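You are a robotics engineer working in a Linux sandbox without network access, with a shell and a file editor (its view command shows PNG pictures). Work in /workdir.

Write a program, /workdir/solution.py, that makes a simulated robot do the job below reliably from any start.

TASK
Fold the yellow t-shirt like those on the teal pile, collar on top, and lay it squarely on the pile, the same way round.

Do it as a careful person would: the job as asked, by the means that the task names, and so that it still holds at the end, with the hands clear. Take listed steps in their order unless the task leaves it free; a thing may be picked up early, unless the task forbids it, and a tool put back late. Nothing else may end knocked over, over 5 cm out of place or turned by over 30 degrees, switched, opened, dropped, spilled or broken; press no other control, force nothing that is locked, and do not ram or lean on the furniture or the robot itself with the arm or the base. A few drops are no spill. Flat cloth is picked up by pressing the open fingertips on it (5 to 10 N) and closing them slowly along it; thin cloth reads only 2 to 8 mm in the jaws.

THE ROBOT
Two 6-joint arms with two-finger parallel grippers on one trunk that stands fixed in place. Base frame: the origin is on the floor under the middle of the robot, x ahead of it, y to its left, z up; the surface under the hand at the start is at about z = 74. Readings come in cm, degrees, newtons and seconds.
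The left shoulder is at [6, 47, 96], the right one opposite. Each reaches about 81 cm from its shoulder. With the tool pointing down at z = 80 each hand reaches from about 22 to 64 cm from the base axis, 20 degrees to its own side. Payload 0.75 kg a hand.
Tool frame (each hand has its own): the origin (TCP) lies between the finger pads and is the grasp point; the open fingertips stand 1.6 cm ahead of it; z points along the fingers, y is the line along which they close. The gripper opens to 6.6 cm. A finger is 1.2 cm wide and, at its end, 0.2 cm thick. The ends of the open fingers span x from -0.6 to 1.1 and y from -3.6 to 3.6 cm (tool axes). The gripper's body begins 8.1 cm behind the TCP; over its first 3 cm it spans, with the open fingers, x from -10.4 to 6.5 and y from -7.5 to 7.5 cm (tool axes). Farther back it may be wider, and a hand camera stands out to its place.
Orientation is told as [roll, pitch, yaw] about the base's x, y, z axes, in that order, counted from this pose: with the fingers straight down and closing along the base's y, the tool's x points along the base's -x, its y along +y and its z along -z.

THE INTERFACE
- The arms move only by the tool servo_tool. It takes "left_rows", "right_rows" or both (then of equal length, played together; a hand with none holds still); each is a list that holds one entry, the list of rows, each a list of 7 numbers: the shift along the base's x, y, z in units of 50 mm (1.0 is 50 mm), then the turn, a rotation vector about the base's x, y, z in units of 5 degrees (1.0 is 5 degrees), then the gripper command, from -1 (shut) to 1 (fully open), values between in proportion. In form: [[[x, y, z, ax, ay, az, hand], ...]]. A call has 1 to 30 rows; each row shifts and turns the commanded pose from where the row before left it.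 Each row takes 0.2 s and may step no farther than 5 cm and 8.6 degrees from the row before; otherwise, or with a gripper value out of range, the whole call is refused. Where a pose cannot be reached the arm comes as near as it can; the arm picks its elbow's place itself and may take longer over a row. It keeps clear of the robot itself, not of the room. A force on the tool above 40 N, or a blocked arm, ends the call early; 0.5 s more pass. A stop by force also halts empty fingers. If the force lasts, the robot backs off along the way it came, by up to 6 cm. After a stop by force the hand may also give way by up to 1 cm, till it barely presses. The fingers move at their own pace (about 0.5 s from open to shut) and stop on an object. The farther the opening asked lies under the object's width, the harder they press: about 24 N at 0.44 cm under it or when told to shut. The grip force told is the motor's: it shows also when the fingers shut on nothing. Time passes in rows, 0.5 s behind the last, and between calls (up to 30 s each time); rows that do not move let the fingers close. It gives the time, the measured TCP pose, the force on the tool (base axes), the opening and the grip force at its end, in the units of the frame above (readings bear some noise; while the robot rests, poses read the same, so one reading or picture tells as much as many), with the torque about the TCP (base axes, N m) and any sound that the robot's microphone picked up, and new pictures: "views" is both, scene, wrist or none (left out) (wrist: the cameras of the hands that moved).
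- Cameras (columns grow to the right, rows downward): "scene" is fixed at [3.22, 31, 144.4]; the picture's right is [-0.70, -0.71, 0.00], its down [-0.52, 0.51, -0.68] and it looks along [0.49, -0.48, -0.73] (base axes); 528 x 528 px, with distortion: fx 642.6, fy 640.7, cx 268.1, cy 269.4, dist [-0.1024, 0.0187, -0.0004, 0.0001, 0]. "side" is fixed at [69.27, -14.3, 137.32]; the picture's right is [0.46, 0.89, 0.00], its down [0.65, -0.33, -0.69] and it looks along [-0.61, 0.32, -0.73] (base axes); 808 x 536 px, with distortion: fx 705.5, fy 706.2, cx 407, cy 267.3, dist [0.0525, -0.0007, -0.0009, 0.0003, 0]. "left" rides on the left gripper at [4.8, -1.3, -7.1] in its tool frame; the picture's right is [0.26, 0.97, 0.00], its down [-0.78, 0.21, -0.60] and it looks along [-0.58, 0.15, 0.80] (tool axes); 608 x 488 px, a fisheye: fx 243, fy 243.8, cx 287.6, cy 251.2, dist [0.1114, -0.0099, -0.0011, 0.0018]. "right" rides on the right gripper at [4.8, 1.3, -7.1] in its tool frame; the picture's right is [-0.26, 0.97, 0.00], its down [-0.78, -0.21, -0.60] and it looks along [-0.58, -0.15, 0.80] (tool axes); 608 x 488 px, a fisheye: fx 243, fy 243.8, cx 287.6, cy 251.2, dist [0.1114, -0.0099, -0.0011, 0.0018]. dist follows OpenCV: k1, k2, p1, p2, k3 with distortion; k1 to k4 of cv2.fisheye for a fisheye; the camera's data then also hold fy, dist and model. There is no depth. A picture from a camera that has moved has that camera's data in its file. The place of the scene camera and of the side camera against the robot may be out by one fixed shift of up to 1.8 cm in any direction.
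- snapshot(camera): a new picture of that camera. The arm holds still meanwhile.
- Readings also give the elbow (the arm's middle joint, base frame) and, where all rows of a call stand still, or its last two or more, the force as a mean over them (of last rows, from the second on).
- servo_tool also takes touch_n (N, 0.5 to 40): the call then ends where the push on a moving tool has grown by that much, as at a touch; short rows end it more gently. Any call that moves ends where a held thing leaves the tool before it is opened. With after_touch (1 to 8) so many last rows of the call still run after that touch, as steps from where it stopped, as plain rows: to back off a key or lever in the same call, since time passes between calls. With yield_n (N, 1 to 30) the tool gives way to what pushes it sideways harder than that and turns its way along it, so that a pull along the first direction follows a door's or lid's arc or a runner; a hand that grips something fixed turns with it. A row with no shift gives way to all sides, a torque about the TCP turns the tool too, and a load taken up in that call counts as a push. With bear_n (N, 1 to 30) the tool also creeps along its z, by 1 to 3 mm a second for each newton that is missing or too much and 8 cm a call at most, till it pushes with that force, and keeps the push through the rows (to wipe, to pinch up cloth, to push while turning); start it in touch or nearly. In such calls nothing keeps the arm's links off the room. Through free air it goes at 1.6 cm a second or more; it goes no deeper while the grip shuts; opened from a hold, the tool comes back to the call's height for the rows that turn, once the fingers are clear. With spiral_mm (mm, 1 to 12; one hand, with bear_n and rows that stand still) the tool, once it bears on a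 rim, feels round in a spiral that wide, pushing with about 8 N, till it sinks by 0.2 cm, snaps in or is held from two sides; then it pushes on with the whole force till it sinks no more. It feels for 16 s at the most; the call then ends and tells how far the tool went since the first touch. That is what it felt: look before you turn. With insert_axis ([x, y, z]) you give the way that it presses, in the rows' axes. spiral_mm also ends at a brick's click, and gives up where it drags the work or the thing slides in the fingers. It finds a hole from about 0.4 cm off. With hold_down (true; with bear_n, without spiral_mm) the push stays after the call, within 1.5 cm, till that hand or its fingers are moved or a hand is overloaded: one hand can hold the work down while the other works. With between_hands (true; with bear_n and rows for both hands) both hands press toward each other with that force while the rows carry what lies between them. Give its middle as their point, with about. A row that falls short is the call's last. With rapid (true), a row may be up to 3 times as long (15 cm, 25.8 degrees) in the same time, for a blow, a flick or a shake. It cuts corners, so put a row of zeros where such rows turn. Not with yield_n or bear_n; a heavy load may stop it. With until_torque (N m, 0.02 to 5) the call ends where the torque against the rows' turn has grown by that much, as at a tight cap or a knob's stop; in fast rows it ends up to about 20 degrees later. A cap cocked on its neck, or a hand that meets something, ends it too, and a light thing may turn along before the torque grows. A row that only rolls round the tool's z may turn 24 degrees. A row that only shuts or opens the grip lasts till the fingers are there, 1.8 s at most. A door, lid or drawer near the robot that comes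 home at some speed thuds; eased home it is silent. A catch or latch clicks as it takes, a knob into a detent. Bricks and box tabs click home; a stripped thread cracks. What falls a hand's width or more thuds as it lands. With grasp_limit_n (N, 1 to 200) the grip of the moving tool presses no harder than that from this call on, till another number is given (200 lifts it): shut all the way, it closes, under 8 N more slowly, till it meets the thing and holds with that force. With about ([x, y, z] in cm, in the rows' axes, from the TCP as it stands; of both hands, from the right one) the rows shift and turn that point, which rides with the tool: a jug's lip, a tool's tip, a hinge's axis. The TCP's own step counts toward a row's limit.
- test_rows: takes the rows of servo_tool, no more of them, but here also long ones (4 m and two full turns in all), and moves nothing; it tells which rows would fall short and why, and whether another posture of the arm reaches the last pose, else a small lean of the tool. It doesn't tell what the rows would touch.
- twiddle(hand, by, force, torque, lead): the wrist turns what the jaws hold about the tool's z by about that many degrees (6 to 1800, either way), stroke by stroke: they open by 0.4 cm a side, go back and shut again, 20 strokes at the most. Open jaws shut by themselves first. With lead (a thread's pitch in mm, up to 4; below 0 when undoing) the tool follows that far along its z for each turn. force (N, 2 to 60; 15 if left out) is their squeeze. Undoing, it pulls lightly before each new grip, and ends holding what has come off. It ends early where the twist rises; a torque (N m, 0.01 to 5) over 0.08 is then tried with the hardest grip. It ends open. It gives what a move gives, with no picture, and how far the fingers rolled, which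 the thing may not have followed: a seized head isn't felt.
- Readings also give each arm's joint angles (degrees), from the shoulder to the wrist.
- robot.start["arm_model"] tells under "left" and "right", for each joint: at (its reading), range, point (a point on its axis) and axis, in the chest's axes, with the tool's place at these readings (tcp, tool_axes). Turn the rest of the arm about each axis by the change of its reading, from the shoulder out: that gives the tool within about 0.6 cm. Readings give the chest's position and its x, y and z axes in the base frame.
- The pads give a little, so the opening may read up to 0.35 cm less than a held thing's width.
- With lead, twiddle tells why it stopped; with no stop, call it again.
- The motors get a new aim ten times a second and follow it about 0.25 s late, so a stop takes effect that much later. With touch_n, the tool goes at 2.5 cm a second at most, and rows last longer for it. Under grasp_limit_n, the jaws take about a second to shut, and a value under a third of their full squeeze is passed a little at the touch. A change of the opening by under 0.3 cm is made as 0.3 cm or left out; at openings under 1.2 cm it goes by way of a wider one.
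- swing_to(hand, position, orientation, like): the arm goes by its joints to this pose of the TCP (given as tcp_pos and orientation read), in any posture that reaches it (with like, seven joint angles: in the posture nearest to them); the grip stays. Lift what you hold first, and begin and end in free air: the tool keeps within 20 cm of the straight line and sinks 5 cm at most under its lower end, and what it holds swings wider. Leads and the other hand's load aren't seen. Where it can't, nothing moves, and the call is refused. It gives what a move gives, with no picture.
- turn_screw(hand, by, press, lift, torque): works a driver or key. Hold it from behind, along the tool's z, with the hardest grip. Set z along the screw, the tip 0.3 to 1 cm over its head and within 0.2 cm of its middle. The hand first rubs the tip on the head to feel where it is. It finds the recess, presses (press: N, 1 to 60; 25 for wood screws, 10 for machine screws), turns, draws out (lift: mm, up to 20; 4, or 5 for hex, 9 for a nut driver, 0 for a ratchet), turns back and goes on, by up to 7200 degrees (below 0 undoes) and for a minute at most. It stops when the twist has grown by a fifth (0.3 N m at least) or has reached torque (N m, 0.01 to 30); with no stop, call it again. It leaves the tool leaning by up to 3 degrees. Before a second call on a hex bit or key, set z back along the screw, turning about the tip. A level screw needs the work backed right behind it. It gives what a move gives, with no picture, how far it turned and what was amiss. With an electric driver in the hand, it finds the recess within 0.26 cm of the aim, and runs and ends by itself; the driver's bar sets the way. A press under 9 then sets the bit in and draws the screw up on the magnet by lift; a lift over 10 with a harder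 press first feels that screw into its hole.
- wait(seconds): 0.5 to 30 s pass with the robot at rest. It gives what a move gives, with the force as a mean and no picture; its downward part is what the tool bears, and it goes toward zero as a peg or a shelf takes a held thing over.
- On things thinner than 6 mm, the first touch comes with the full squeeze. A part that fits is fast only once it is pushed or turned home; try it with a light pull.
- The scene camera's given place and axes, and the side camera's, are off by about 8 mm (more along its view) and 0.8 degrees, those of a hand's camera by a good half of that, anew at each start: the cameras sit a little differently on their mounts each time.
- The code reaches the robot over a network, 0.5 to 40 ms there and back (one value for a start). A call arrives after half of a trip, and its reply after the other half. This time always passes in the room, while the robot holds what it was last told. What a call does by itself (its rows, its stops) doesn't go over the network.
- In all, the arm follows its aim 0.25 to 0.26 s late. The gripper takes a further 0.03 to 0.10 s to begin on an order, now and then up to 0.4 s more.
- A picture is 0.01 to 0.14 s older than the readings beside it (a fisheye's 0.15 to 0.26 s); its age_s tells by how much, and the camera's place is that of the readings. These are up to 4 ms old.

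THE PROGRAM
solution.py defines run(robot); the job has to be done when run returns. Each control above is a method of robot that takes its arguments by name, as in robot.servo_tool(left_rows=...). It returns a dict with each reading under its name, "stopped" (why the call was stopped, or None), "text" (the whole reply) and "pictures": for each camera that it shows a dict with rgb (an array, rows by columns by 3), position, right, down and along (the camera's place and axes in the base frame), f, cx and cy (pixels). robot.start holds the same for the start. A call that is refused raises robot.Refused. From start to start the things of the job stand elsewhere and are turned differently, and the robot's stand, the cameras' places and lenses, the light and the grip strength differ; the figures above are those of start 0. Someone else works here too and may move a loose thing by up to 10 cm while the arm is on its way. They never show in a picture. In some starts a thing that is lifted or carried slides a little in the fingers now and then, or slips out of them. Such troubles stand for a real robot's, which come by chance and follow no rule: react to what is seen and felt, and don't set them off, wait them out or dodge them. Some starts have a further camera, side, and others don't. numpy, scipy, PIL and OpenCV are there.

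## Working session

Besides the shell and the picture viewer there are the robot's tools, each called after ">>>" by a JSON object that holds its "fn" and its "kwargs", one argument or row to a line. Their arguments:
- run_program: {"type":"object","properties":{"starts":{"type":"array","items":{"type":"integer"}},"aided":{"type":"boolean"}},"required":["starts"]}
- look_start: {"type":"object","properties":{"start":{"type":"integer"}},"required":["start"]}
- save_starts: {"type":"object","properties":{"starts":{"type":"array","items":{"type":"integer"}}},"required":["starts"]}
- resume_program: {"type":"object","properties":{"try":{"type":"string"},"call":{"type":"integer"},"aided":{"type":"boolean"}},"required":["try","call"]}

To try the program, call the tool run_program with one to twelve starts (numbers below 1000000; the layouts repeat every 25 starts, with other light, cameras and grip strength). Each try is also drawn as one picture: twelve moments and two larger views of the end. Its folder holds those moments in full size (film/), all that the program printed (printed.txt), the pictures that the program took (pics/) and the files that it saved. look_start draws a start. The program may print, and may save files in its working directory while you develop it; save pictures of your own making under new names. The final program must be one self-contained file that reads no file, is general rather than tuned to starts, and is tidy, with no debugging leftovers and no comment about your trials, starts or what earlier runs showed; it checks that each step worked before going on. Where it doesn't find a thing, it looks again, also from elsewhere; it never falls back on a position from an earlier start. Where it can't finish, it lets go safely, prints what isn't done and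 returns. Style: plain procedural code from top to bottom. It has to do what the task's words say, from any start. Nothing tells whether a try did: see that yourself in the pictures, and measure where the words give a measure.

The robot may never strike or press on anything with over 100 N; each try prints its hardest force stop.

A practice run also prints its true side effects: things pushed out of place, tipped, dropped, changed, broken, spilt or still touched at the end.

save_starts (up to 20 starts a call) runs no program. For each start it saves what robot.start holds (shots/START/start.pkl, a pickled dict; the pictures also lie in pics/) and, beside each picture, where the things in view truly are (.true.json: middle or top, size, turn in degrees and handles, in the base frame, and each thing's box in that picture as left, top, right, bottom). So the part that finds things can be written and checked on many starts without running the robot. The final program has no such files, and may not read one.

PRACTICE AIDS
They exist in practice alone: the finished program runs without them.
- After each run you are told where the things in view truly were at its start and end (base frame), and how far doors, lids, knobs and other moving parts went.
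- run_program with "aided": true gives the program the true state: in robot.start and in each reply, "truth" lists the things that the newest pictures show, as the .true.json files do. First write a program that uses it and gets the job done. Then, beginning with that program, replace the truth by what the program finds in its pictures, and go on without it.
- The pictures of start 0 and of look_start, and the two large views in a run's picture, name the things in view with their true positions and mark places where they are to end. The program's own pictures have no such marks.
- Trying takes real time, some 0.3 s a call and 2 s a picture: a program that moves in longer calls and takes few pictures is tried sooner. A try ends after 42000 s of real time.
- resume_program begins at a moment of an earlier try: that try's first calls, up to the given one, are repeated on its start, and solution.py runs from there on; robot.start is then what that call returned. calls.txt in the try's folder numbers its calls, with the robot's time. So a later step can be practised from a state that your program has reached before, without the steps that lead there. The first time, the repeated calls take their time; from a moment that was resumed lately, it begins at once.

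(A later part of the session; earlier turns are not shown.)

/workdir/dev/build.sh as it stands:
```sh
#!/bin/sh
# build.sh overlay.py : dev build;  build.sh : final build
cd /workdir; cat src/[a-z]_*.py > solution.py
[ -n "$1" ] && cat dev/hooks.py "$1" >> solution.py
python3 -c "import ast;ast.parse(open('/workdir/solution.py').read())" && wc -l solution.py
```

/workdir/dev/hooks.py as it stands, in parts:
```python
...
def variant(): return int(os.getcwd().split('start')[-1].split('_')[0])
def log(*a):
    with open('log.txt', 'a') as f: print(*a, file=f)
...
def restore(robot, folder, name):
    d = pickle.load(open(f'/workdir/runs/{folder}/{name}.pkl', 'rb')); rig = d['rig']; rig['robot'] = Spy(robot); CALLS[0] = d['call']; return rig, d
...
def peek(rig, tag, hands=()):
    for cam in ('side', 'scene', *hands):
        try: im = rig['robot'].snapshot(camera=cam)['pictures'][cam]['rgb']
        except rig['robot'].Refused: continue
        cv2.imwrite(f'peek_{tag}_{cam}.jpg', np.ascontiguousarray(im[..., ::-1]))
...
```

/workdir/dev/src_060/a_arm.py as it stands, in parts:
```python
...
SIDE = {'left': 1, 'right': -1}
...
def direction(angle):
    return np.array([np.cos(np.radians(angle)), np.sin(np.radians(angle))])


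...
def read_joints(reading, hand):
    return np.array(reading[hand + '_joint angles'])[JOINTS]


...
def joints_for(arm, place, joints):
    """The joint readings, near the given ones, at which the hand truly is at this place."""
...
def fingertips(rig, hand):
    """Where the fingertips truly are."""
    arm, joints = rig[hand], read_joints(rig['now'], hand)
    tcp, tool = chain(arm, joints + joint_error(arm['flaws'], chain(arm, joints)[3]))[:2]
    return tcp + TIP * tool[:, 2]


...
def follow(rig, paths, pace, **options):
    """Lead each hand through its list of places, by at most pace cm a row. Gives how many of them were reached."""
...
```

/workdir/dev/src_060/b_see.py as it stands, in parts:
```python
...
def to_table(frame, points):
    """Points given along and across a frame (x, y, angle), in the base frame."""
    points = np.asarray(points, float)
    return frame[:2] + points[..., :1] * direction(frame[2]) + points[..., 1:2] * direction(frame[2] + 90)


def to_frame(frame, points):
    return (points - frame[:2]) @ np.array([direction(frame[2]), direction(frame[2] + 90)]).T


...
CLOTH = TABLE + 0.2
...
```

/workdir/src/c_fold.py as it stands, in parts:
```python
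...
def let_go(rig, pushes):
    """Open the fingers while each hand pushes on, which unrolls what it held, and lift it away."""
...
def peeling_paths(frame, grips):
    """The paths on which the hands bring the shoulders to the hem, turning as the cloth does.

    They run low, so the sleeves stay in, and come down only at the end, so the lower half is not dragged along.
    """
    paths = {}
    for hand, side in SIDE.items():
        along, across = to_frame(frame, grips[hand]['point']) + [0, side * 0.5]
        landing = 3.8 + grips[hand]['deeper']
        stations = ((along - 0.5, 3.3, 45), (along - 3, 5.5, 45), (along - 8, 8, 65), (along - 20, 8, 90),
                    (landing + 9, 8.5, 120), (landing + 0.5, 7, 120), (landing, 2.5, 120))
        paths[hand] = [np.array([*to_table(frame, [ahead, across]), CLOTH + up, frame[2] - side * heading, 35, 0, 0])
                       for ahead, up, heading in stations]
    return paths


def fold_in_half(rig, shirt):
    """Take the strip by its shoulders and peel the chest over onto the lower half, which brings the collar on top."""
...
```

View /tmp/m1.png

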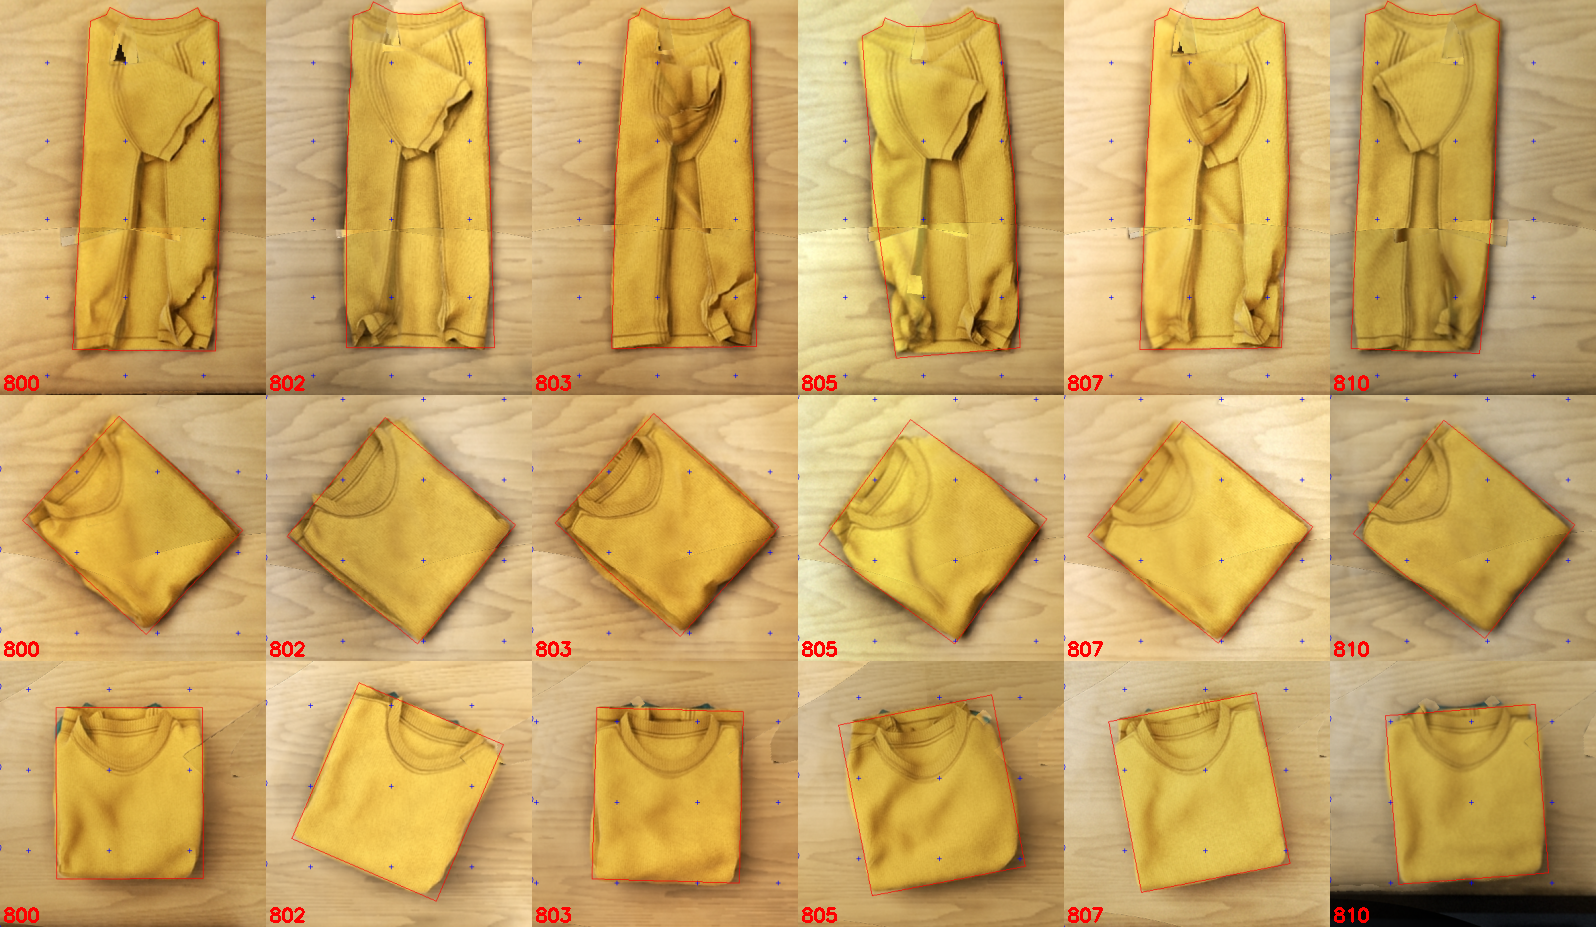

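View /tmp/rep.png

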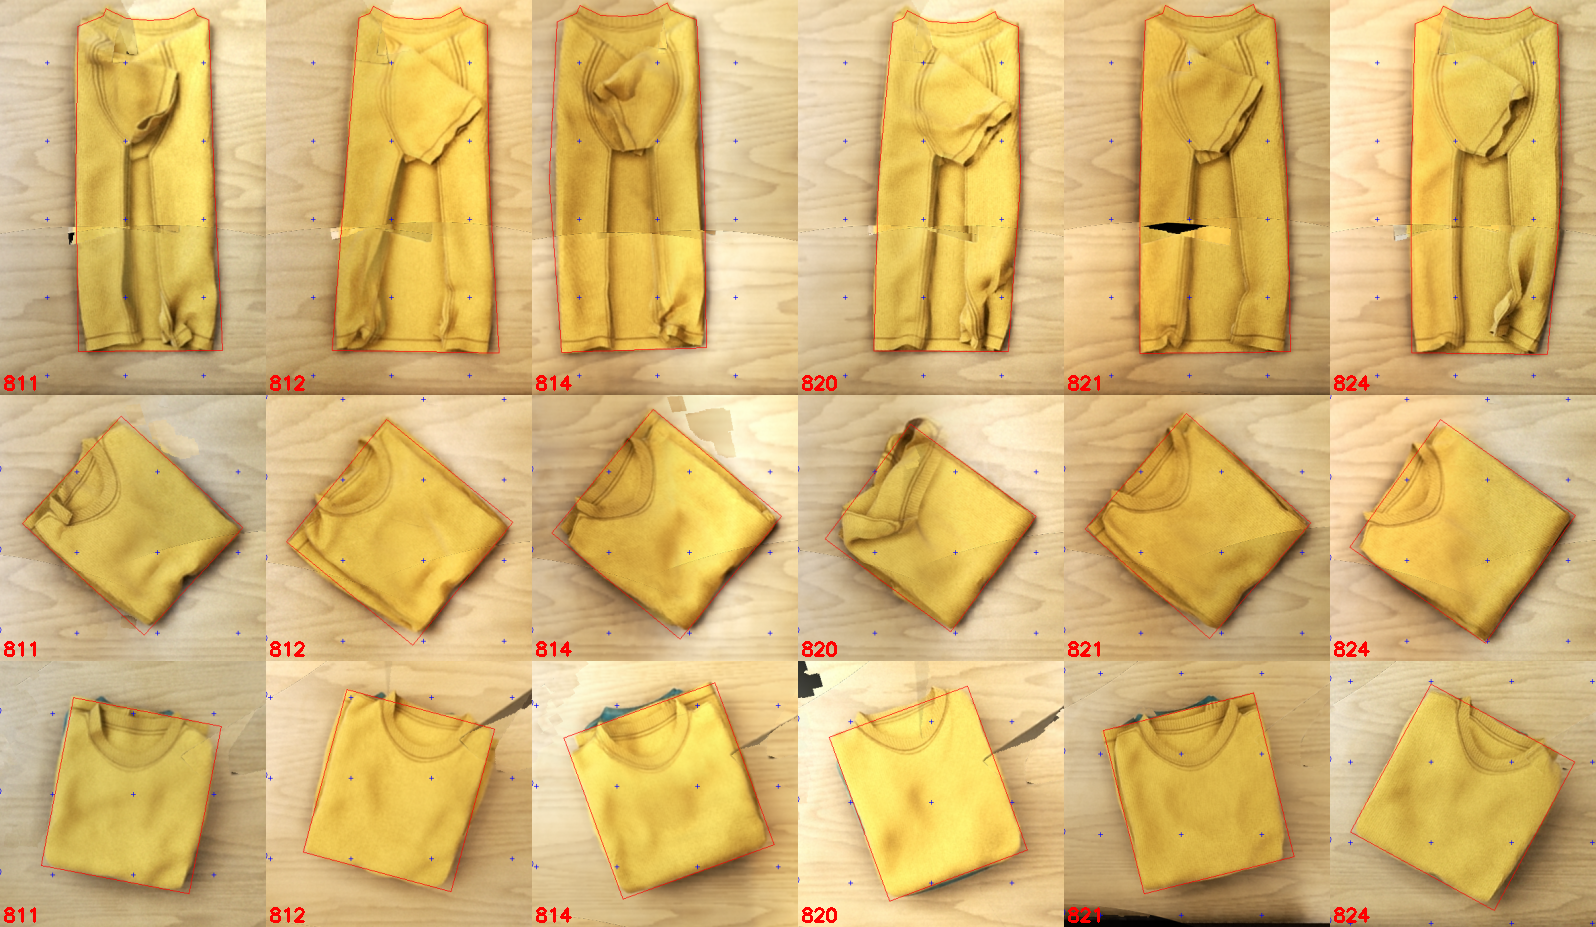

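```bash
cd /workdir && python3 - <<'E'
import cv2, numpy as np
S=['066_start%d'%s for s in (800,803,805,807,811,820,824)]
rows=[np.hstack([cv2.resize(cv2.imread(f'runs/{r}/{n}.png')[:,x0:x0+420],(255,408),interpolation=cv2.INTER_AREA) for r in S]) for n,x0 in (('top1_1',150),('top1_2',230))]
S=['054_start%d'%s for s in (504,506,508,516,520,521,523)]
rows+=[np.hstack([cv2.resize(cv2.imread(f'runs/{r}/{n}.png')[336:,x0:x0+420],(255,204),interpolation=cv2.INTER_AREA) for r in S]) for n,x0 in (('top1_1',150),('top1_2',230))]
cv2.imwrite('/tmp/m.png',np.vstack(rows))
E
grep -A22 "FIT top2_1" runs/066_start820/log.txt | cut -c1-170
```

```text
FIT top2_1 [23.11 -3.23 -0.39] {-1: array([7.62, 9.05, 8.63]), 1: array([9.59, 9.15, 7.44])}
SAVED top2_1 call 99
#100 t=130.1 real=1195 l [ 59.9   7.4  89.  -45.4  47.    0.    6.6] d=[-0.2  0.1 -0.5] F=[0.7, -1.3, 3.0] o=6.58 g=0.0 
#100 t=130.1 real=1195 r [ 61.  -14.2  89.   44.6  35.    0.    6.6] d=[-0.   0.  -0.2] F=[-0.2, 0.1, 2.2] o=6.61 g=0.1 
LIES yellow True 141 [0.21 0.26 0.41]
  edge l 0 0.5
  edge l 90 0.3
  edge l 0 0.3
  edge r 0 0.3
  edge r -90 0.2
  edge r 0 -0.2
#103 t=131.8 real=1204 l [ 64.5   3.7  76.4 -45.4  47.    0.    4.3] d=[ 0.  -0.2  0.2] F=[-3.6, 0.8, 2.5] o=4.34 g=0.1 
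#103 t=131.8 real=1204 r [ 63.6 -11.8  76.4  44.6  35.    0.    4.3] d=[-0.2  0.1 -0.1] F=[-7.3, -3.8, 2.5] o=4.31 g=0.1 
#104 t=132.7 real=1223 l [ 64.5   3.7  74.6 -45.4  47.    0.    4.3] d=[-0.  -0.2  0.3] F=[3.4, -1.0, 9.0] o=4.37 g=1.2 
#104 t=132.7 real=1223 r [ 63.6 -11.8  74.6  44.6  35.    0.    4.3] d=[0.1 0.1 0.6] F=[-8.5, -3.9, 5.0] o=4.31 g=0.0 
#105 t=134.3 real=1250 l [ 64.5   3.7  74.6 -45.4  47.    0.    4.3] d=[-0.  -0.2  0.3] F=[0.0, -0.5, 9.4] o=4.34 g=0.3 bear
#105 t=134.3 real=1250 r [ 63.6 -11.8  74.6  44.6  35.    0.    4.3] d=[0.4 0.3 0.5] F=[-8.6, -4.6, 8.2] o=4.31 g=0.2 bear
#106 t=136.2 real=1298 l [ 64.5   3.7  74.6 -45.4  47.    0.    4.3] d=[-0.6 -1.   0.5] F=[8.3, -1.0, 7.3] o=0.36 g=20.8 bear
#106 t=136.2 real=1298 r [ 63.6 -11.8  74.6  44.6  35.    0.    4.3] d=[-0.1  1.4  0.5] F=[8.5, 1.7, 9.7] o=0.28 g=33.2 bear
#107 t=137.2 real=1322 l [ 63.3   2.7  77.7 -45.4  47.    0.    0. ] d=[-1.3 -0.1 -2.4] F=[7.6, -6.0, -4.3] o=0.34 g=21.0 
#107 t=137.2 real=1322 r [ 62.4 -10.4  77.7  44.6  35.    0.    0. ] d=[-1.5 -0.1 -2.2] F=[9.3, 6.0, -3.2] o=0.25 g=33.2 
HELD {'left': (0.34, [63.3, 1.9]), 'right': (0.25, [62.4, -10.0])}
#108 t=140.9 real=1433 l [  36.     2.6   82.7 -120.4   35.     0.     0. ] d=[ 0.5 -0.4  1.8] F=[-2.2, 1.4, -1.2] o=0.34 g=20.6 
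```

View /tmp/m.png

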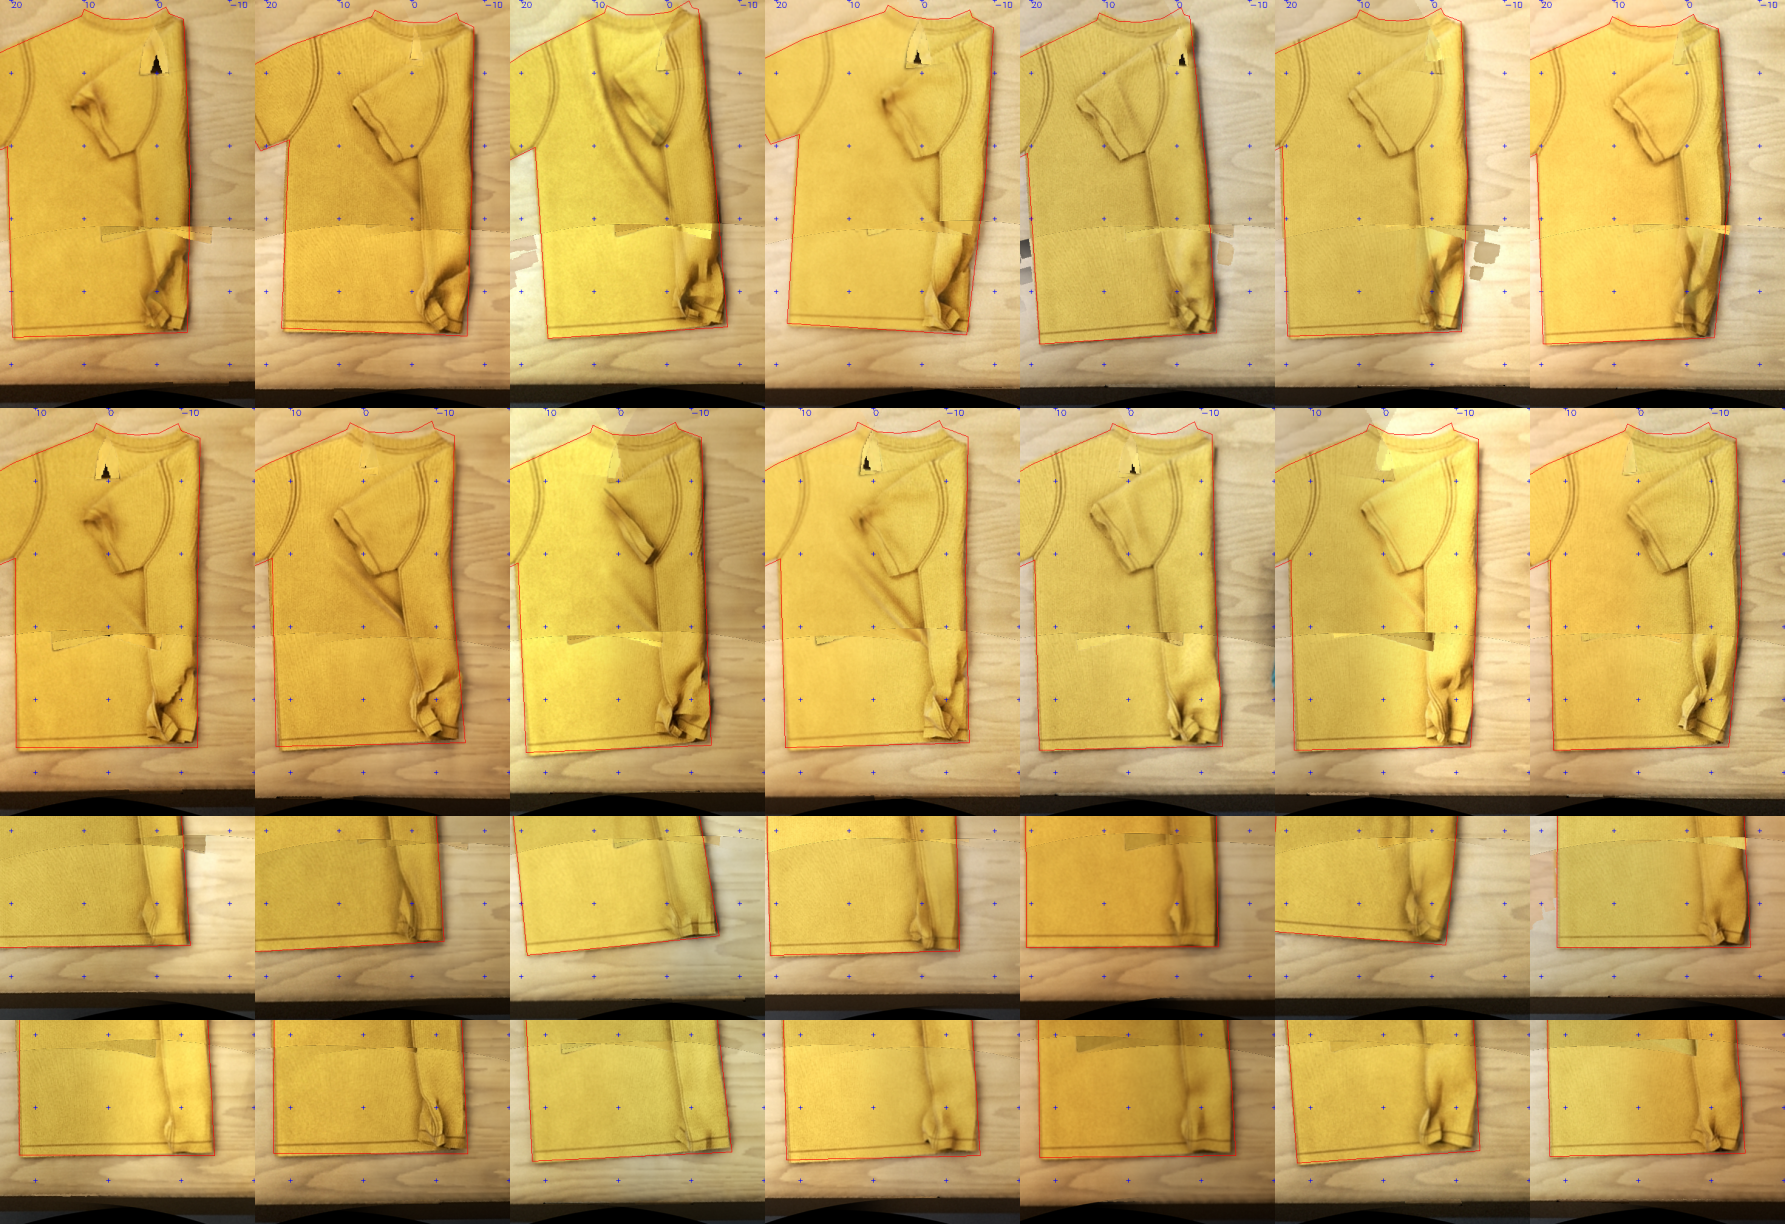

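```bash
cd /workdir && cat > /tmp/h.py <<'E'
import re,sys,glob
for d in sorted(glob.glob('runs/054_*')+glob.glob('runs/066_*')):
    L=open(d+'/log.txt').read().split('\n'); i=[k for k,l in enumerate(L) if l.startswith("HELD {'right'")][0]
    before=[l for l in L[i-26:i] if ' l [' in l]; after=[l for l in L[i:i+12] if ' l [' in l]
    f=lambda l: re.sub(r' +',' ',re.search(r'd=(\[.*?\])',l).group(1)); p=lambda l: re.sub(r' +',' ',re.search(r' l (\[.*?\])',l).group(1))
    e=[l.split()[-1] for l in L[i-26:i] if 'edge l' in l]
    print(d[5:8],d[-3:],' '.join(e),p(before[-4]),f(before[-3]),f(before[-2]),f(before[-1]),re.search(r"'left': \((.*)\)",L[i]).group(1),f(after[0]),f(after[1]))
E
python3 /tmp/h.py
```

```text
054 504 -0.3 0.1 0.0 0.0 [ 26.1 -9.1 74.4 45. -25. 0. 3.2] [ 0.4 -0.6 0.1] [0.4 0. 0. ] [ 0. 1.3 -1.4] 0.17, [26.5, -8.4] [ 0.1 -0.3 0.8] [-0. 0.2 0.1]
054 506 -0.1 0.0 0.0 0.0 [ 26.7 -9.8 74.4 45. -25. 0. 3. ] [ 0.3 -0.5 0.4] [ 0.3 -0.1 0.3] [ 0.1 1.4 -1.4] 0.14, [27.2, -9.1] [ 0.1 -0.1 0.6] [0.1 0. 0.3]
054 508 0.3 -0.3 0.0 0.0 [ 26.2 -11.6 74.4 49. -29. 0. 3.2] [ 0.2 -0.4 0.1] [ 0.3 -0.2 0.1] [-0.1 1.4 -1.5] 0.2, [26.6, -10.9] [ 0.2 -0.2 0.6] [0. 0. 0.2]
054 510 0.0 -0.4 0.0 0.0 [ 24.7 -11.1 74.4 45. -25. 0. 3.2] [ 0.3 -0.7 0.4] [ 0.1 -0.1 0.4] [-0.1 1.3 -1.7] 0.15, [25.1, -10.4] [0.1 0. 0.5] [-0. 0. 0.4]
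054 512 0.0 0.0 0.0 0.0 [ 25.9 -11.7 74.4 49. -28.5 0. 3.3] [ 0.1 -0.6 0.1] [ 0. -0.2 0.1] [-0.1 1.2 -1.7] 0.22, [26.2, -11.0] [0.2 0.1 0.7] [ 0.1 -0. 0.3]
054 516 -0.2 0.0 0.0 0.0 [ 25.3 -10.4 74.4 45. -25. 0. 3.1] [ 0.2 -0.5 0. ] [ 0.2 -0.3 0. ] [ 0. 1.3 -1.6] 0.2, [25.7, -9.7] [ 0.1 -0.2 0.7] [-0.1 0.1 0.2]
054 517 0.5 0.0 0.0 0.0 [ 24.6 -11. 74.4 45. -25. 0. 3.2] [ 0.3 -0.6 -0.3] [ 0.2 -0.3 -0.2] [-0. 1.3 -1.7] 0.2, [25.1, -10.3] [ 0.2 -0.2 0.7] [-0. 0.1 0.4]
054 518 -0.4 0.0 0.0 0.0 [ 26.2 -11.8 74.4 51. -27.5 0. 3.6] [ 0.1 -0.5 -0.2] [-0. -0.2 -0.3] [-0.2 1.4 -1.6] 0.2, [26.3, -11.1] [ 0.2 -0.2 0.6] [ 0. -0. 0.5]
054 520 -0.2 0.0 0.0 0.0 [ 26. -11. 74.4 45. -29.5 0. 3.2] [ 0.1 -0.5 0.2] [0.2 0. 0.2] [ 0.1 1.3 -1.8] 0.2, [26.4, -10.3] [-0.1 -0.2 0.7] [0. 0. 0.4]
054 521 -0.2 -0.2 0.0 0.0 [ 25.4 -8.8 74.4 45. -25. 0. 3.6] [ 0.2 -0.4 0.1] [ 0.1 -0.2 0.1] [-0.1 1.5 -1.4] 0.23, [25.7, -8.1] [-0. -0.4 0.8] [0. 0.1 0.1]
054 522 0.2 -0.3 0.0 0.0 [ 24.8 -9.9 74.4 45. -25. 0. 3.5] [-0.1 -0.5 -0.1] [-0.1 -0.1 -0.2] [-0.1 1.2 -1.6] 0.26, [25.1, -9.2] [0.3 0. 0.9] [0.1 0. 0.3]
054 523 -0.1 0.1 0.0 0.0 [ 27.4 -14. 74.4 65. -30. 0. 5.3] [ 0.4 -0.5 0.1] [-0.3 0.1 0.1] [-0.5 1.5 -2.2] 0.28, [26.5, -13.3] [-0.2 -0.3 0.6] [-0.1 -0.1 0.6]
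066 800 -0.1 0.0 0.0 0.0 [ 26.7 -11.6 74.4 51. -28. 0. 3.4] [ 0.3 -0.3 0. ] [0.1 0.1 0. ] [-0.2 1.4 -1.9] 0.21, [26.9, -10.9] [-0.1 -0. 0.7] [ 0.3 -0.1 0.5]
066 802 0.0 0.0 0.0 0.0 [ 25.2 -10.2 74.4 45. -25. 0. 3.3] [ 0.1 -0.7 -0.1] [-0.1 -0.3 -0. ] [ 0. 1.1 -1.5] 0.21, [25.6, -9.5] [-0.1 -0.1 0.5] [ 0. -0. 0.4]
066 803 -0.3 -0.1 0.0 0.0 [ 27.3 -13.9 74.4 65. -29. 0. 5.7] [ 0.3 -0.4 -0.5] [-0.6 0.1 -0.5] [-0.6 1.4 -2.1] 0.23, [26.3, -13.1] [-0. -0.2 0.7] [ 0.1 -0. 0.5]
066 805 -0.1 0.1 0.0 0.0 [ 27.8 -14.9 74.4 65. -35. 0. 5.1] [ 0.3 -0.7 0.2] [-0.6 -0.1 0.1] [-0.4 1.6 -2.5] 0.24, [27.0, -14.2] [-0.1 -0.5 1. ] [0. 0. 0.6]
066 807 0.1 0.1 0.0 0.0 [ 25.9 -13.2 74.4 57. -29. 0. 4.7] [ 0.1 -0.4 -0.3] [-0.4 0.1 -0.3] [-0.2 1.3 -1.9] 0.2, [25.4, -12.4] [-0.2 -0.1 0.4] [-0.1 0. 0.8]
066 810 0.2 0.2 0.0 0.0 [ 24.7 -11.1 74.4 45. -25. 0. 3.2] [ 0.2 -0.5 0.1] [-0.1 -0.2 -0. ] [-0.2 1.2 -1.5] 0.22, [25.1, -10.4] [0.2 0.1 0.3] [ 0. -0. 0.3]
066 811 -0.4 0.4 0.0 0.0 [ 27.2 -12.6 74.4 57. -29. 0. 3.8] [ 0. -0.5 0.3] [-0.1 -0.1 0.3] [-0.1 1.4 -2. ] 0.2, [27.1, -11.9] [-0.1 0. 0.4] [ 0. -0.1 0.6]
066 812 0.1 0.1 -0.1 0.0 [ 26.4 -12.1 74.4 53. -28. 0. 3.6] [ 0.1 -0.5 0.2] [-0.2 -0.1 0.2] [-0.2 1.4 -1.7] 0.2, [26.5, -11.4] [ 0.3 -0.3 0.8] [-0.1 0.2 0.2]
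066 814 -0.3 0.5 0.0 0.0 [ 25.9 -12.1 74.4 51. -28.5 0. 3.5] [-0. -0.6 -0.4] [-0.3 -0.2 -0.4] [ 0.1 1.4 -2. ] 0.2, [26.1, -11.4] [ 0.1 -0.2 1. ] [ 0.1 -0. 0.3]
066 820 -0.3 0.2 0.1 0.1 [ 26.5 -11.8 74.4 51. -29. 0. 3.5] [ 0.3 -0.5 0.1] [ 0.1 -0.1 0.1] [-0.1 1.3 -1.7] 0.2, [26.7, -11.1] [-0.1 -0. 0.4] [-0. -0. 0.5]
066 821 0.0 0.0 0.0 0.0 [ 25. -9.4 74.4 45. -25. 0. 3.5] [ 0.2 -0.5 0.1] [ 0. -0.2 0.1] [-0. 1.4 -1.7] 0.19, [25.3, -8.7] [-0. -0.2 0.7] [0.1 0.1 0.4]
066 824 -0.3 0.5 -0.1 -0.1 [ 26.1 -12. 74.4 51. -28.5 0. 3.5] [ 0.1 -0.6 0.3] [ 0.1 -0.2 0.3] [-0.1 1.3 -1.7] 0.24, [26.2, -11.3] [ 0.2 -0.1 0.5] [-0.1 -0. 0.4]
```

```bash
cd /workdir; grep -A28 "FIT top2_1" runs/066_start820/log.txt | tail -7 | cut -c1-150; grep -H "SAVED top2_1" runs/066_*/log.txt | sed 's/.*start//; s#/log.txt:SAVED top2_1##' | tr '\n' ';'
cat > dev/e31.py <<'E'
PATHS = {'B': (3.8, (9, 8.5), (0.5, 7), (0, 2.5)), 'C': (3.6, (9, 8.5), (2, 6.5), (0, 2.5))}
VAR = 'B'
def peeling_paths(frame, grips):
    paths = {}
    for hand, side in SIDE.items():
        along, across = to_frame(frame, grips[hand]['point']) + [0, side * 0.5]
        landing = PATHS[VAR][0] + grips[hand]['deeper']
        stations = [(along - 0.5, 3.3, 45), (along - 3, 5.5, 45), (along - 8, 8, 65), (along - 20, 8, 90)] + [(landing + a, u, 120) for a, u in PATHS[VAR][1:]]
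        paths[hand] = [np.array([*to_table(frame, [ahead, across]), CLOTH + up, frame[2] - side * heading, 35, 0, 0]) for ahead, up, heading in stations]
    return paths
def true_shirt(rig, tag):
    r = rig['robot'].snapshot(camera='scene'); cv2.imwrite(f'peek_{tag}_scene.jpg', np.ascontiguousarray(r['pictures']['scene']['rgb'][..., ::-1]))
    cv2.imwrite(f'peek_{tag}_left.jpg', np.ascontiguousarray(rig['robot'].snapshot(camera='left')['pictures']['left']['rgb'][..., ::-1]))
    for t in r.get('truth') or []:
        if 'yellow' in t['name']: print(tag, 'hem', min(c[0] for c in t['own_corners'][:2]), 'neck', t['neck'], 'tip', fingertips(rig, 'left').round(1))
def turn_over(rig, paths, pushes):
    follow(rig, {h: p[:-2] for h, p in paths.items()}, 2.5); true_shirt(rig, 'a')
    follow(rig, {h: p[-2:] for h, p in paths.items()}, 1.5); true_shirt(rig, 'b')
    let_go(rig, pushes); true_shirt(rig, 'c'); return True
def run(robot):
    rig, d = restore(robot, f'066_start{variant()}', 'top2_1')
    fold_in_half(rig, d['shirt'])
E
dev/build.sh dev/e31.py
```

```text
#108 t=140.9 real=1433 l [  36.     2.6   82.7 -120.4   35.     0.     0. ] d=[ 0.5 -0.4  1.8] F=[-2.2, 1.4, -1.2] o=0.34 g=20.6 
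#108 t=140.9 real=1433 r [ 35.9 -10.4  82.7 119.6  35.    0.    0. ] d=[0.4 0.1 1.6] F=[-5.1, -2.7, 0.9] o=0.22 g=33.4 
#109 t=143.4 real=1511 l [  27.     2.7   76.7 -120.4   35.     0.     0. ] d=[-0.1  0.1  0.1] F=[0.7, -0.6, 3.5] o=0.34 g=20.0 
#109 t=143.4 real=1511 r [ 26.9 -10.3  76.7 119.6  35.    0.    0. ] d=[-0.1 -0.  -0. ] F=[1.7, 1.6, 3.3] o=0.22 g=33.2 
#110 t=145.6 real=1566 l [  24.1    3.5   87.  -120.4   35.     0.     2.6] d=[ 0.1 -0.1 -0.1] F=[0.5, -0.6, -3.3] o=2.6 g=0.2 
#110 t=145.6 real=1566 r [ 24.  -11.   87.  119.6  35.    0.    2.6] d=[0.1 0.1 0. ] F=[0.0, -0.1, -3.8] o=2.58 g=0.0 
#111 t=149.7 real=1586 l [36.  23.  95.   0.   0.   0.   6.6] d=[-0.1 -0.2  0.3] F=[-3.3, 3.1, -1.2] o=6.41 g=0.1 
800 call 99;802 call 99;803 call 99;805 call 99;807 call 99;810 call 113;811 call 113;812 call 113;814 call 114;820 call 99;821 call 99;824 call 113;1447 solution.py
```

>>> {"fn": "resume_program", "kwargs": {
  "try": "066_start820",
  "call": 99,
  "aided": true
}}

```text
start 820: the program ran to its end; ended at 145 s after 17 calls; force stops 0; side effects: none; picture: runs/067_start820/film.png
truly, at the start (base frame, cm): yellow t-shirt middle [43.5, 4.5, 74.2], its own corners (two of the hem, then the upper outer ends) [[20.2, -11.9, 74.2], [20.5, 21.4, 74.2], [55.3, 29.6, 74.3], [54.7, -20.9, 74.3]], the middle of its top edge [63.8, 4.3, 74.2], 100% lying open; folded teal t-shirt middle [50.8, -39.5, 77.1], turned -69.0 degrees; folded teal t-shirt middle [52.1, -39.7, 75.0], turned -71.0 degrees
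truly, at the end (base frame, cm): yellow t-shirt middle [34.2, -3.0, 75.3], its own corners (two of the hem, then the upper outer ends) [[24.3, -7.1, 75.4], [23.5, 0.1, 75.4], [34.9, -7.5, 74.9], [30.9, 2.2, 75.4]], the middle of its top edge [24.3, -2.3, 74.9], 25% lying open; folded teal t-shirt middle [50.8, -39.5, 77.1], turned -69.0 degrees; folded teal t-shirt middle [52.1, -39.7, 75.0], turned -71.0 degrees
a hem 23.9 neck [34.8, -2.1, 84.5] tip [36.5  2.4 84.3]
b hem 23.7 neck [24.9, -2.2, 76.1] tip [26.9  2.9 76.8]
c hem 23.5 neck [24.3, -2.3, 74.9] tip [24.3  3.4 87. ]
```

```bash
cd /workdir && python3 - <<'E'
import cv2, numpy as np
a=[cv2.resize(cv2.imread(f'runs/066_start{s}/packet1.png'),(400,400)) for s in (820,811)]
b=[cv2.resize(cv2.imread(f'runs/067_start820/peek_{n}_scene.jpg')[200:520,100:420],(400,400)) for n in 'ab']
cv2.imwrite('/tmp/m.png',np.hstack(a+b))
E
```

```text
(no output)
```

View /tmp/m.png

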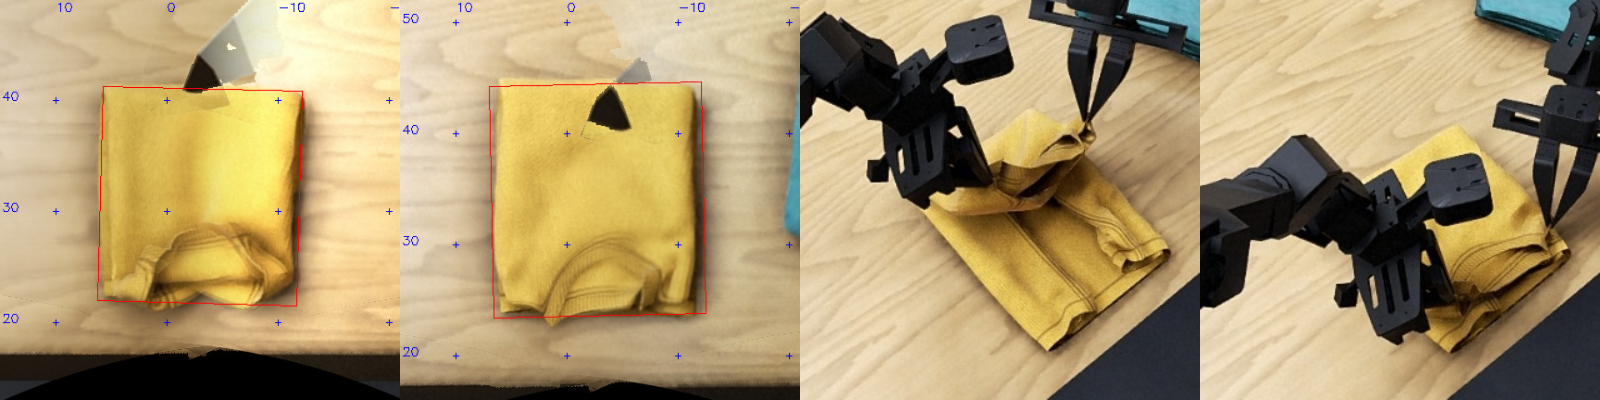

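```bash
cd /workdir && sed '/^def run/,$d' dev/e31.py > dev/e32.py && cat >> dev/e32.py <<'E'
def run(robot):
    rig, d = restore(robot, f'066_start{variant()}', 'top2_1'); rig['now'] = robot.start
    true_shirt(rig, 'a'); peek(rig, 'a', ('right',))
E
dev/build.sh dev/e32.py
```

```text
1447 solution.py
```

>>> {"fn": "resume_program", "kwargs": {
  "try": "066_start820",
  "call": 108,
  "aided": true
}}

```text
start 820: the program ran to its end; ended at 141 s after 5 calls; force stops 0; side effects: child tee is still touched; picture: runs/068_start820/film.png
truly, at the start (base frame, cm): yellow t-shirt middle [43.5, 4.5, 74.2], its own corners (two of the hem, then the upper outer ends) [[20.2, -11.9, 74.2], [20.5, 21.4, 74.2], [55.3, 29.6, 74.3], [54.7, -20.9, 74.3]], the middle of its top edge [63.8, 4.3, 74.2], 100% lying open; folded teal t-shirt middle [50.8, -39.5, 77.1], turned -69.0 degrees; folded teal t-shirt middle [52.1, -39.7, 75.0], turned -71.0 degrees
truly, at the end (base frame, cm): yellow t-shirt middle [36.7, -3.5, 76.8], its own corners (two of the hem, then the upper outer ends) [[24.8, -6.9, 76.2], [24.1, 0.2, 75.3], [34.8, -10.2, 77.2], [34.9, 2.2, 79.9]], the middle of its top edge [39.2, -2.3, 83.8], 27% lying open; folded teal t-shirt middle [50.8, -39.5, 77.1], turned -69.0 degrees; folded teal t-shirt middle [52.1, -39.7, 75.0], turned -71.0 degrees
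a hem 24.1 neck [39.3, -2.3, 83.7] tip [36.5  2.2 84.5]
```

```bash
cd /workdir && python3 - <<'E'
import cv2, numpy as np
b=[cv2.resize(cv2.imread(f'runs/068_start820/peek_a_scene.jpg')[200:520,100:420],(480,480))]+[cv2.imread(f'runs/068_start820/peek_a_{n}.jpg')[:480,50:530] for n in ('left','right')]
cv2.imwrite('/tmp/m.png',np.hstack(b))
E
```

```text
(no output)
```

View /tmp/m.png

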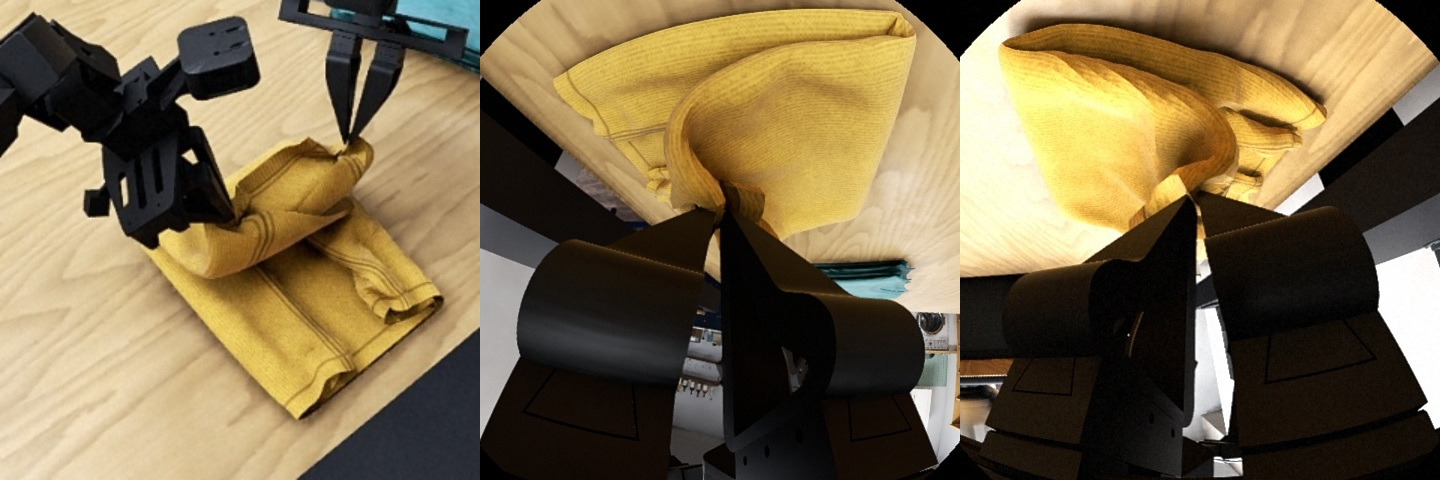

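```bash
cd /workdir; sed '/^def run/,$d' dev/e31.py > dev/e32.py && cat >> dev/e32.py <<'E'
ENDS = {'A': [(11, 7, 120, 35), (5.5, 5, 120, 35), (2, 2.5, 120, 35)], 'C': [(5.6, 6.5, 120, 35), (3.6, 2.5, 120, 35)],
        'D': [(9, 8, 140, 52), (4.8, 7, 140, 52), (4.3, 2.5, 120, 35)]}
END = 'A'
def run(robot):
    rig, d = restore(robot, f'066_start{variant()}', 'top2_1'); rig['now'] = robot.start; frame = d['shirt']['frame']; paths = {}
    for hand, side in SIDE.items():
        across = to_frame(frame, np.array([36, 2.6 if side > 0 else -10.4]))[1]
        at = lambda a, u, h, l: np.array([*to_table(frame, [a, across]), CLOTH + u, frame[2] - side * h, l, 0, 0])
        rig[hand]['place'] = at(12.8, 8.5, 120, 35); j = read_joints(rig['now'], hand)
        rig[hand]['trail'] = np.sign(joints_for(rig[hand], rig[hand]['place'], j) - joints_for(rig[hand], at(15, 8.35, 111, 35), j))
        paths[hand] = [at(*s) for s in ENDS[END]]
    follow(rig, paths, 1.5); true_shirt(rig, 'b')
    let_go(rig, {hand: 3 * direction(frame[2] + side * 165) for hand, side in SIDE.items()}); true_shirt(rig, 'c')
    print([l for l in open('log.txt') if 'TEXT' in l])
E
dev/build.sh dev/e32.py
```

```text
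1458 solution.py
```

>>> {"fn": "resume_program", "kwargs": {
  "try": "066_start820",
  "call": 108,
  "aided": true
}}

```text
start 820: the program ran to its end; ended at 145 s after 6 calls; force stops 0; side effects: none; picture: runs/069_start820/film.png
truly, at the start (base frame, cm): yellow t-shirt middle [43.5, 4.5, 74.2], its own corners (two of the hem, then the upper outer ends) [[20.2, -11.9, 74.2], [20.5, 21.4, 74.2], [55.3, 29.6, 74.3], [54.7, -20.9, 74.3]], the middle of its top edge [63.8, 4.3, 74.2], 100% lying open; folded teal t-shirt middle [50.8, -39.5, 77.1], turned -69.0 degrees; folded teal t-shirt middle [52.1, -39.7, 75.0], turned -71.0 degrees
truly, at the end (base frame, cm): yellow t-shirt middle [32.0, -3.0, 75.3], its own corners (two of the hem, then the upper outer ends) [[22.6, -6.8, 75.4], [21.9, 0.1, 75.2], [30.7, -9.5, 75.9], [28.6, 2.5, 75.4]], the middle of its top edge [21.5, -2.4, 74.6], 25% lying open; folded teal t-shirt middle [50.8, -39.5, 77.1], turned -69.0 degrees; folded teal t-shirt middle [52.1, -39.7, 75.0], turned -71.0 degrees
b hem 21.9 neck [24.6, -2.5, 78.5] tip [25.1  2.8 77.4]
c hem 21.9 neck [21.5, -2.4, 74.6] tip [22.4  3.2 87.2]
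[]
```

```bash
cd /workdir && sed -i "s/^END = .*/END = 'D'/" dev/e32.py && dev/build.sh dev/e32.py
```

```text
1458 solution.py
```

>>> {"fn": "resume_program", "kwargs": {
  "try": "066_start820",
  "call": 108,
  "aided": true
}}

```text
start 820: the program ran to its end; ended at 146 s after 6 calls; force stops 0; side effects: none; picture: runs/070_start820/film.png
truly, at the start (base frame, cm): yellow t-shirt middle [43.5, 4.5, 74.2], its own corners (two of the hem, then the upper outer ends) [[20.2, -11.9, 74.2], [20.5, 21.4, 74.2], [55.3, 29.6, 74.3], [54.7, -20.9, 74.3]], the middle of its top edge [63.8, 4.3, 74.2], 100% lying open; folded teal t-shirt middle [50.8, -39.5, 77.1], turned -69.0 degrees; folded teal t-shirt middle [52.1, -39.7, 75.0], turned -71.0 degrees
truly, at the end (base frame, cm): yellow t-shirt middle [34.4, -3.1, 75.3], its own corners (two of the hem, then the upper outer ends) [[24.6, -6.7, 75.4], [24.1, 0.0, 75.0], [32.3, -9.5, 76.1], [31.2, 2.3, 75.4]], the middle of its top edge [24.4, -2.3, 74.7], 25% lying open; folded teal t-shirt middle [50.8, -39.5, 77.1], turned -69.0 degrees; folded teal t-shirt middle [52.1, -39.7, 75.0], turned -71.0 degrees
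b hem 24.1 neck [26.0, -2.7, 77.6] tip [27.3  2.6 77.5]
c hem 24.1 neck [24.4, -2.3, 74.7] tip [24.9  3.3 87.2]
[]
```

```bash
cd /workdir && python3 - <<'E'
p='src/c_fold.py'; s=open(p).read()
a=s.index("        landing = 3.8"); b=s.index("    return paths\n\n\ndef fold_in_half")
s=s[:a]+'''        landing = 4.5 + grips[hand]['deeper']
        stations = ((along - 0.5, 3.3, 45, 35), (along - 3, 5.5, 45, 35), (along - 8, 8, 65, 35),
                    (along - 20, 8, 90, 35), (landing + 9, 8.3, 122, 42), (landing + 5, 8, 140, 52),
                    (landing + 0.8, 6.8, 140, 52), (landing, 2.5, 120, 35))
        paths[hand] = [np.array([*to_table(frame, [ahead, across]), CLOTH + up, frame[2] - side * heading, lean, 0, 0])
                       for ahead, up, heading, lean in stations]
'''+s[b:]
open(p,'w').write(s)
E
for d in runs/066_* runs/054_*; do echo -n "${d: -3}:$(grep -o "truth end.*top_z': [0-9.]*" $d/log.txt | tail -1 | sed 's/.* //') "; done; echo
for s in 800 803 811 820 824 807; do echo -n "$s: "; grep -E "SAVED top0" runs/066_start$s/log.txt | tail -1 | tr '\n' ' '; grep -B1 -m1 "^HELD" runs/066_start$s/log.txt | head -1 | cut -c1-5; done
```

```text
800:81.8 802:81.8 803:81.8 805:81.8 807:81.8 810:81.4 811:81.3 812:81.4 814:81.3 820:81.8 821:81.6 824:81.4 504:81.4 506:81.3 508:81.3 510:81.3 512:81.6 516:81.2 517:81.6 518:81.1 520:81.5 521:81.4 522:81.7 523:82.0 
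800: SAVED top0_2 call 47 #56 t
803: SAVED top0_2 call 47 #56 t
811: SAVED top0_3 call 61 #70 t
820: SAVED top0_2 call 47 #56 t
824: SAVED top0_3 call 61 #70 t
807: SAVED top0_2 call 47 #56 t
```

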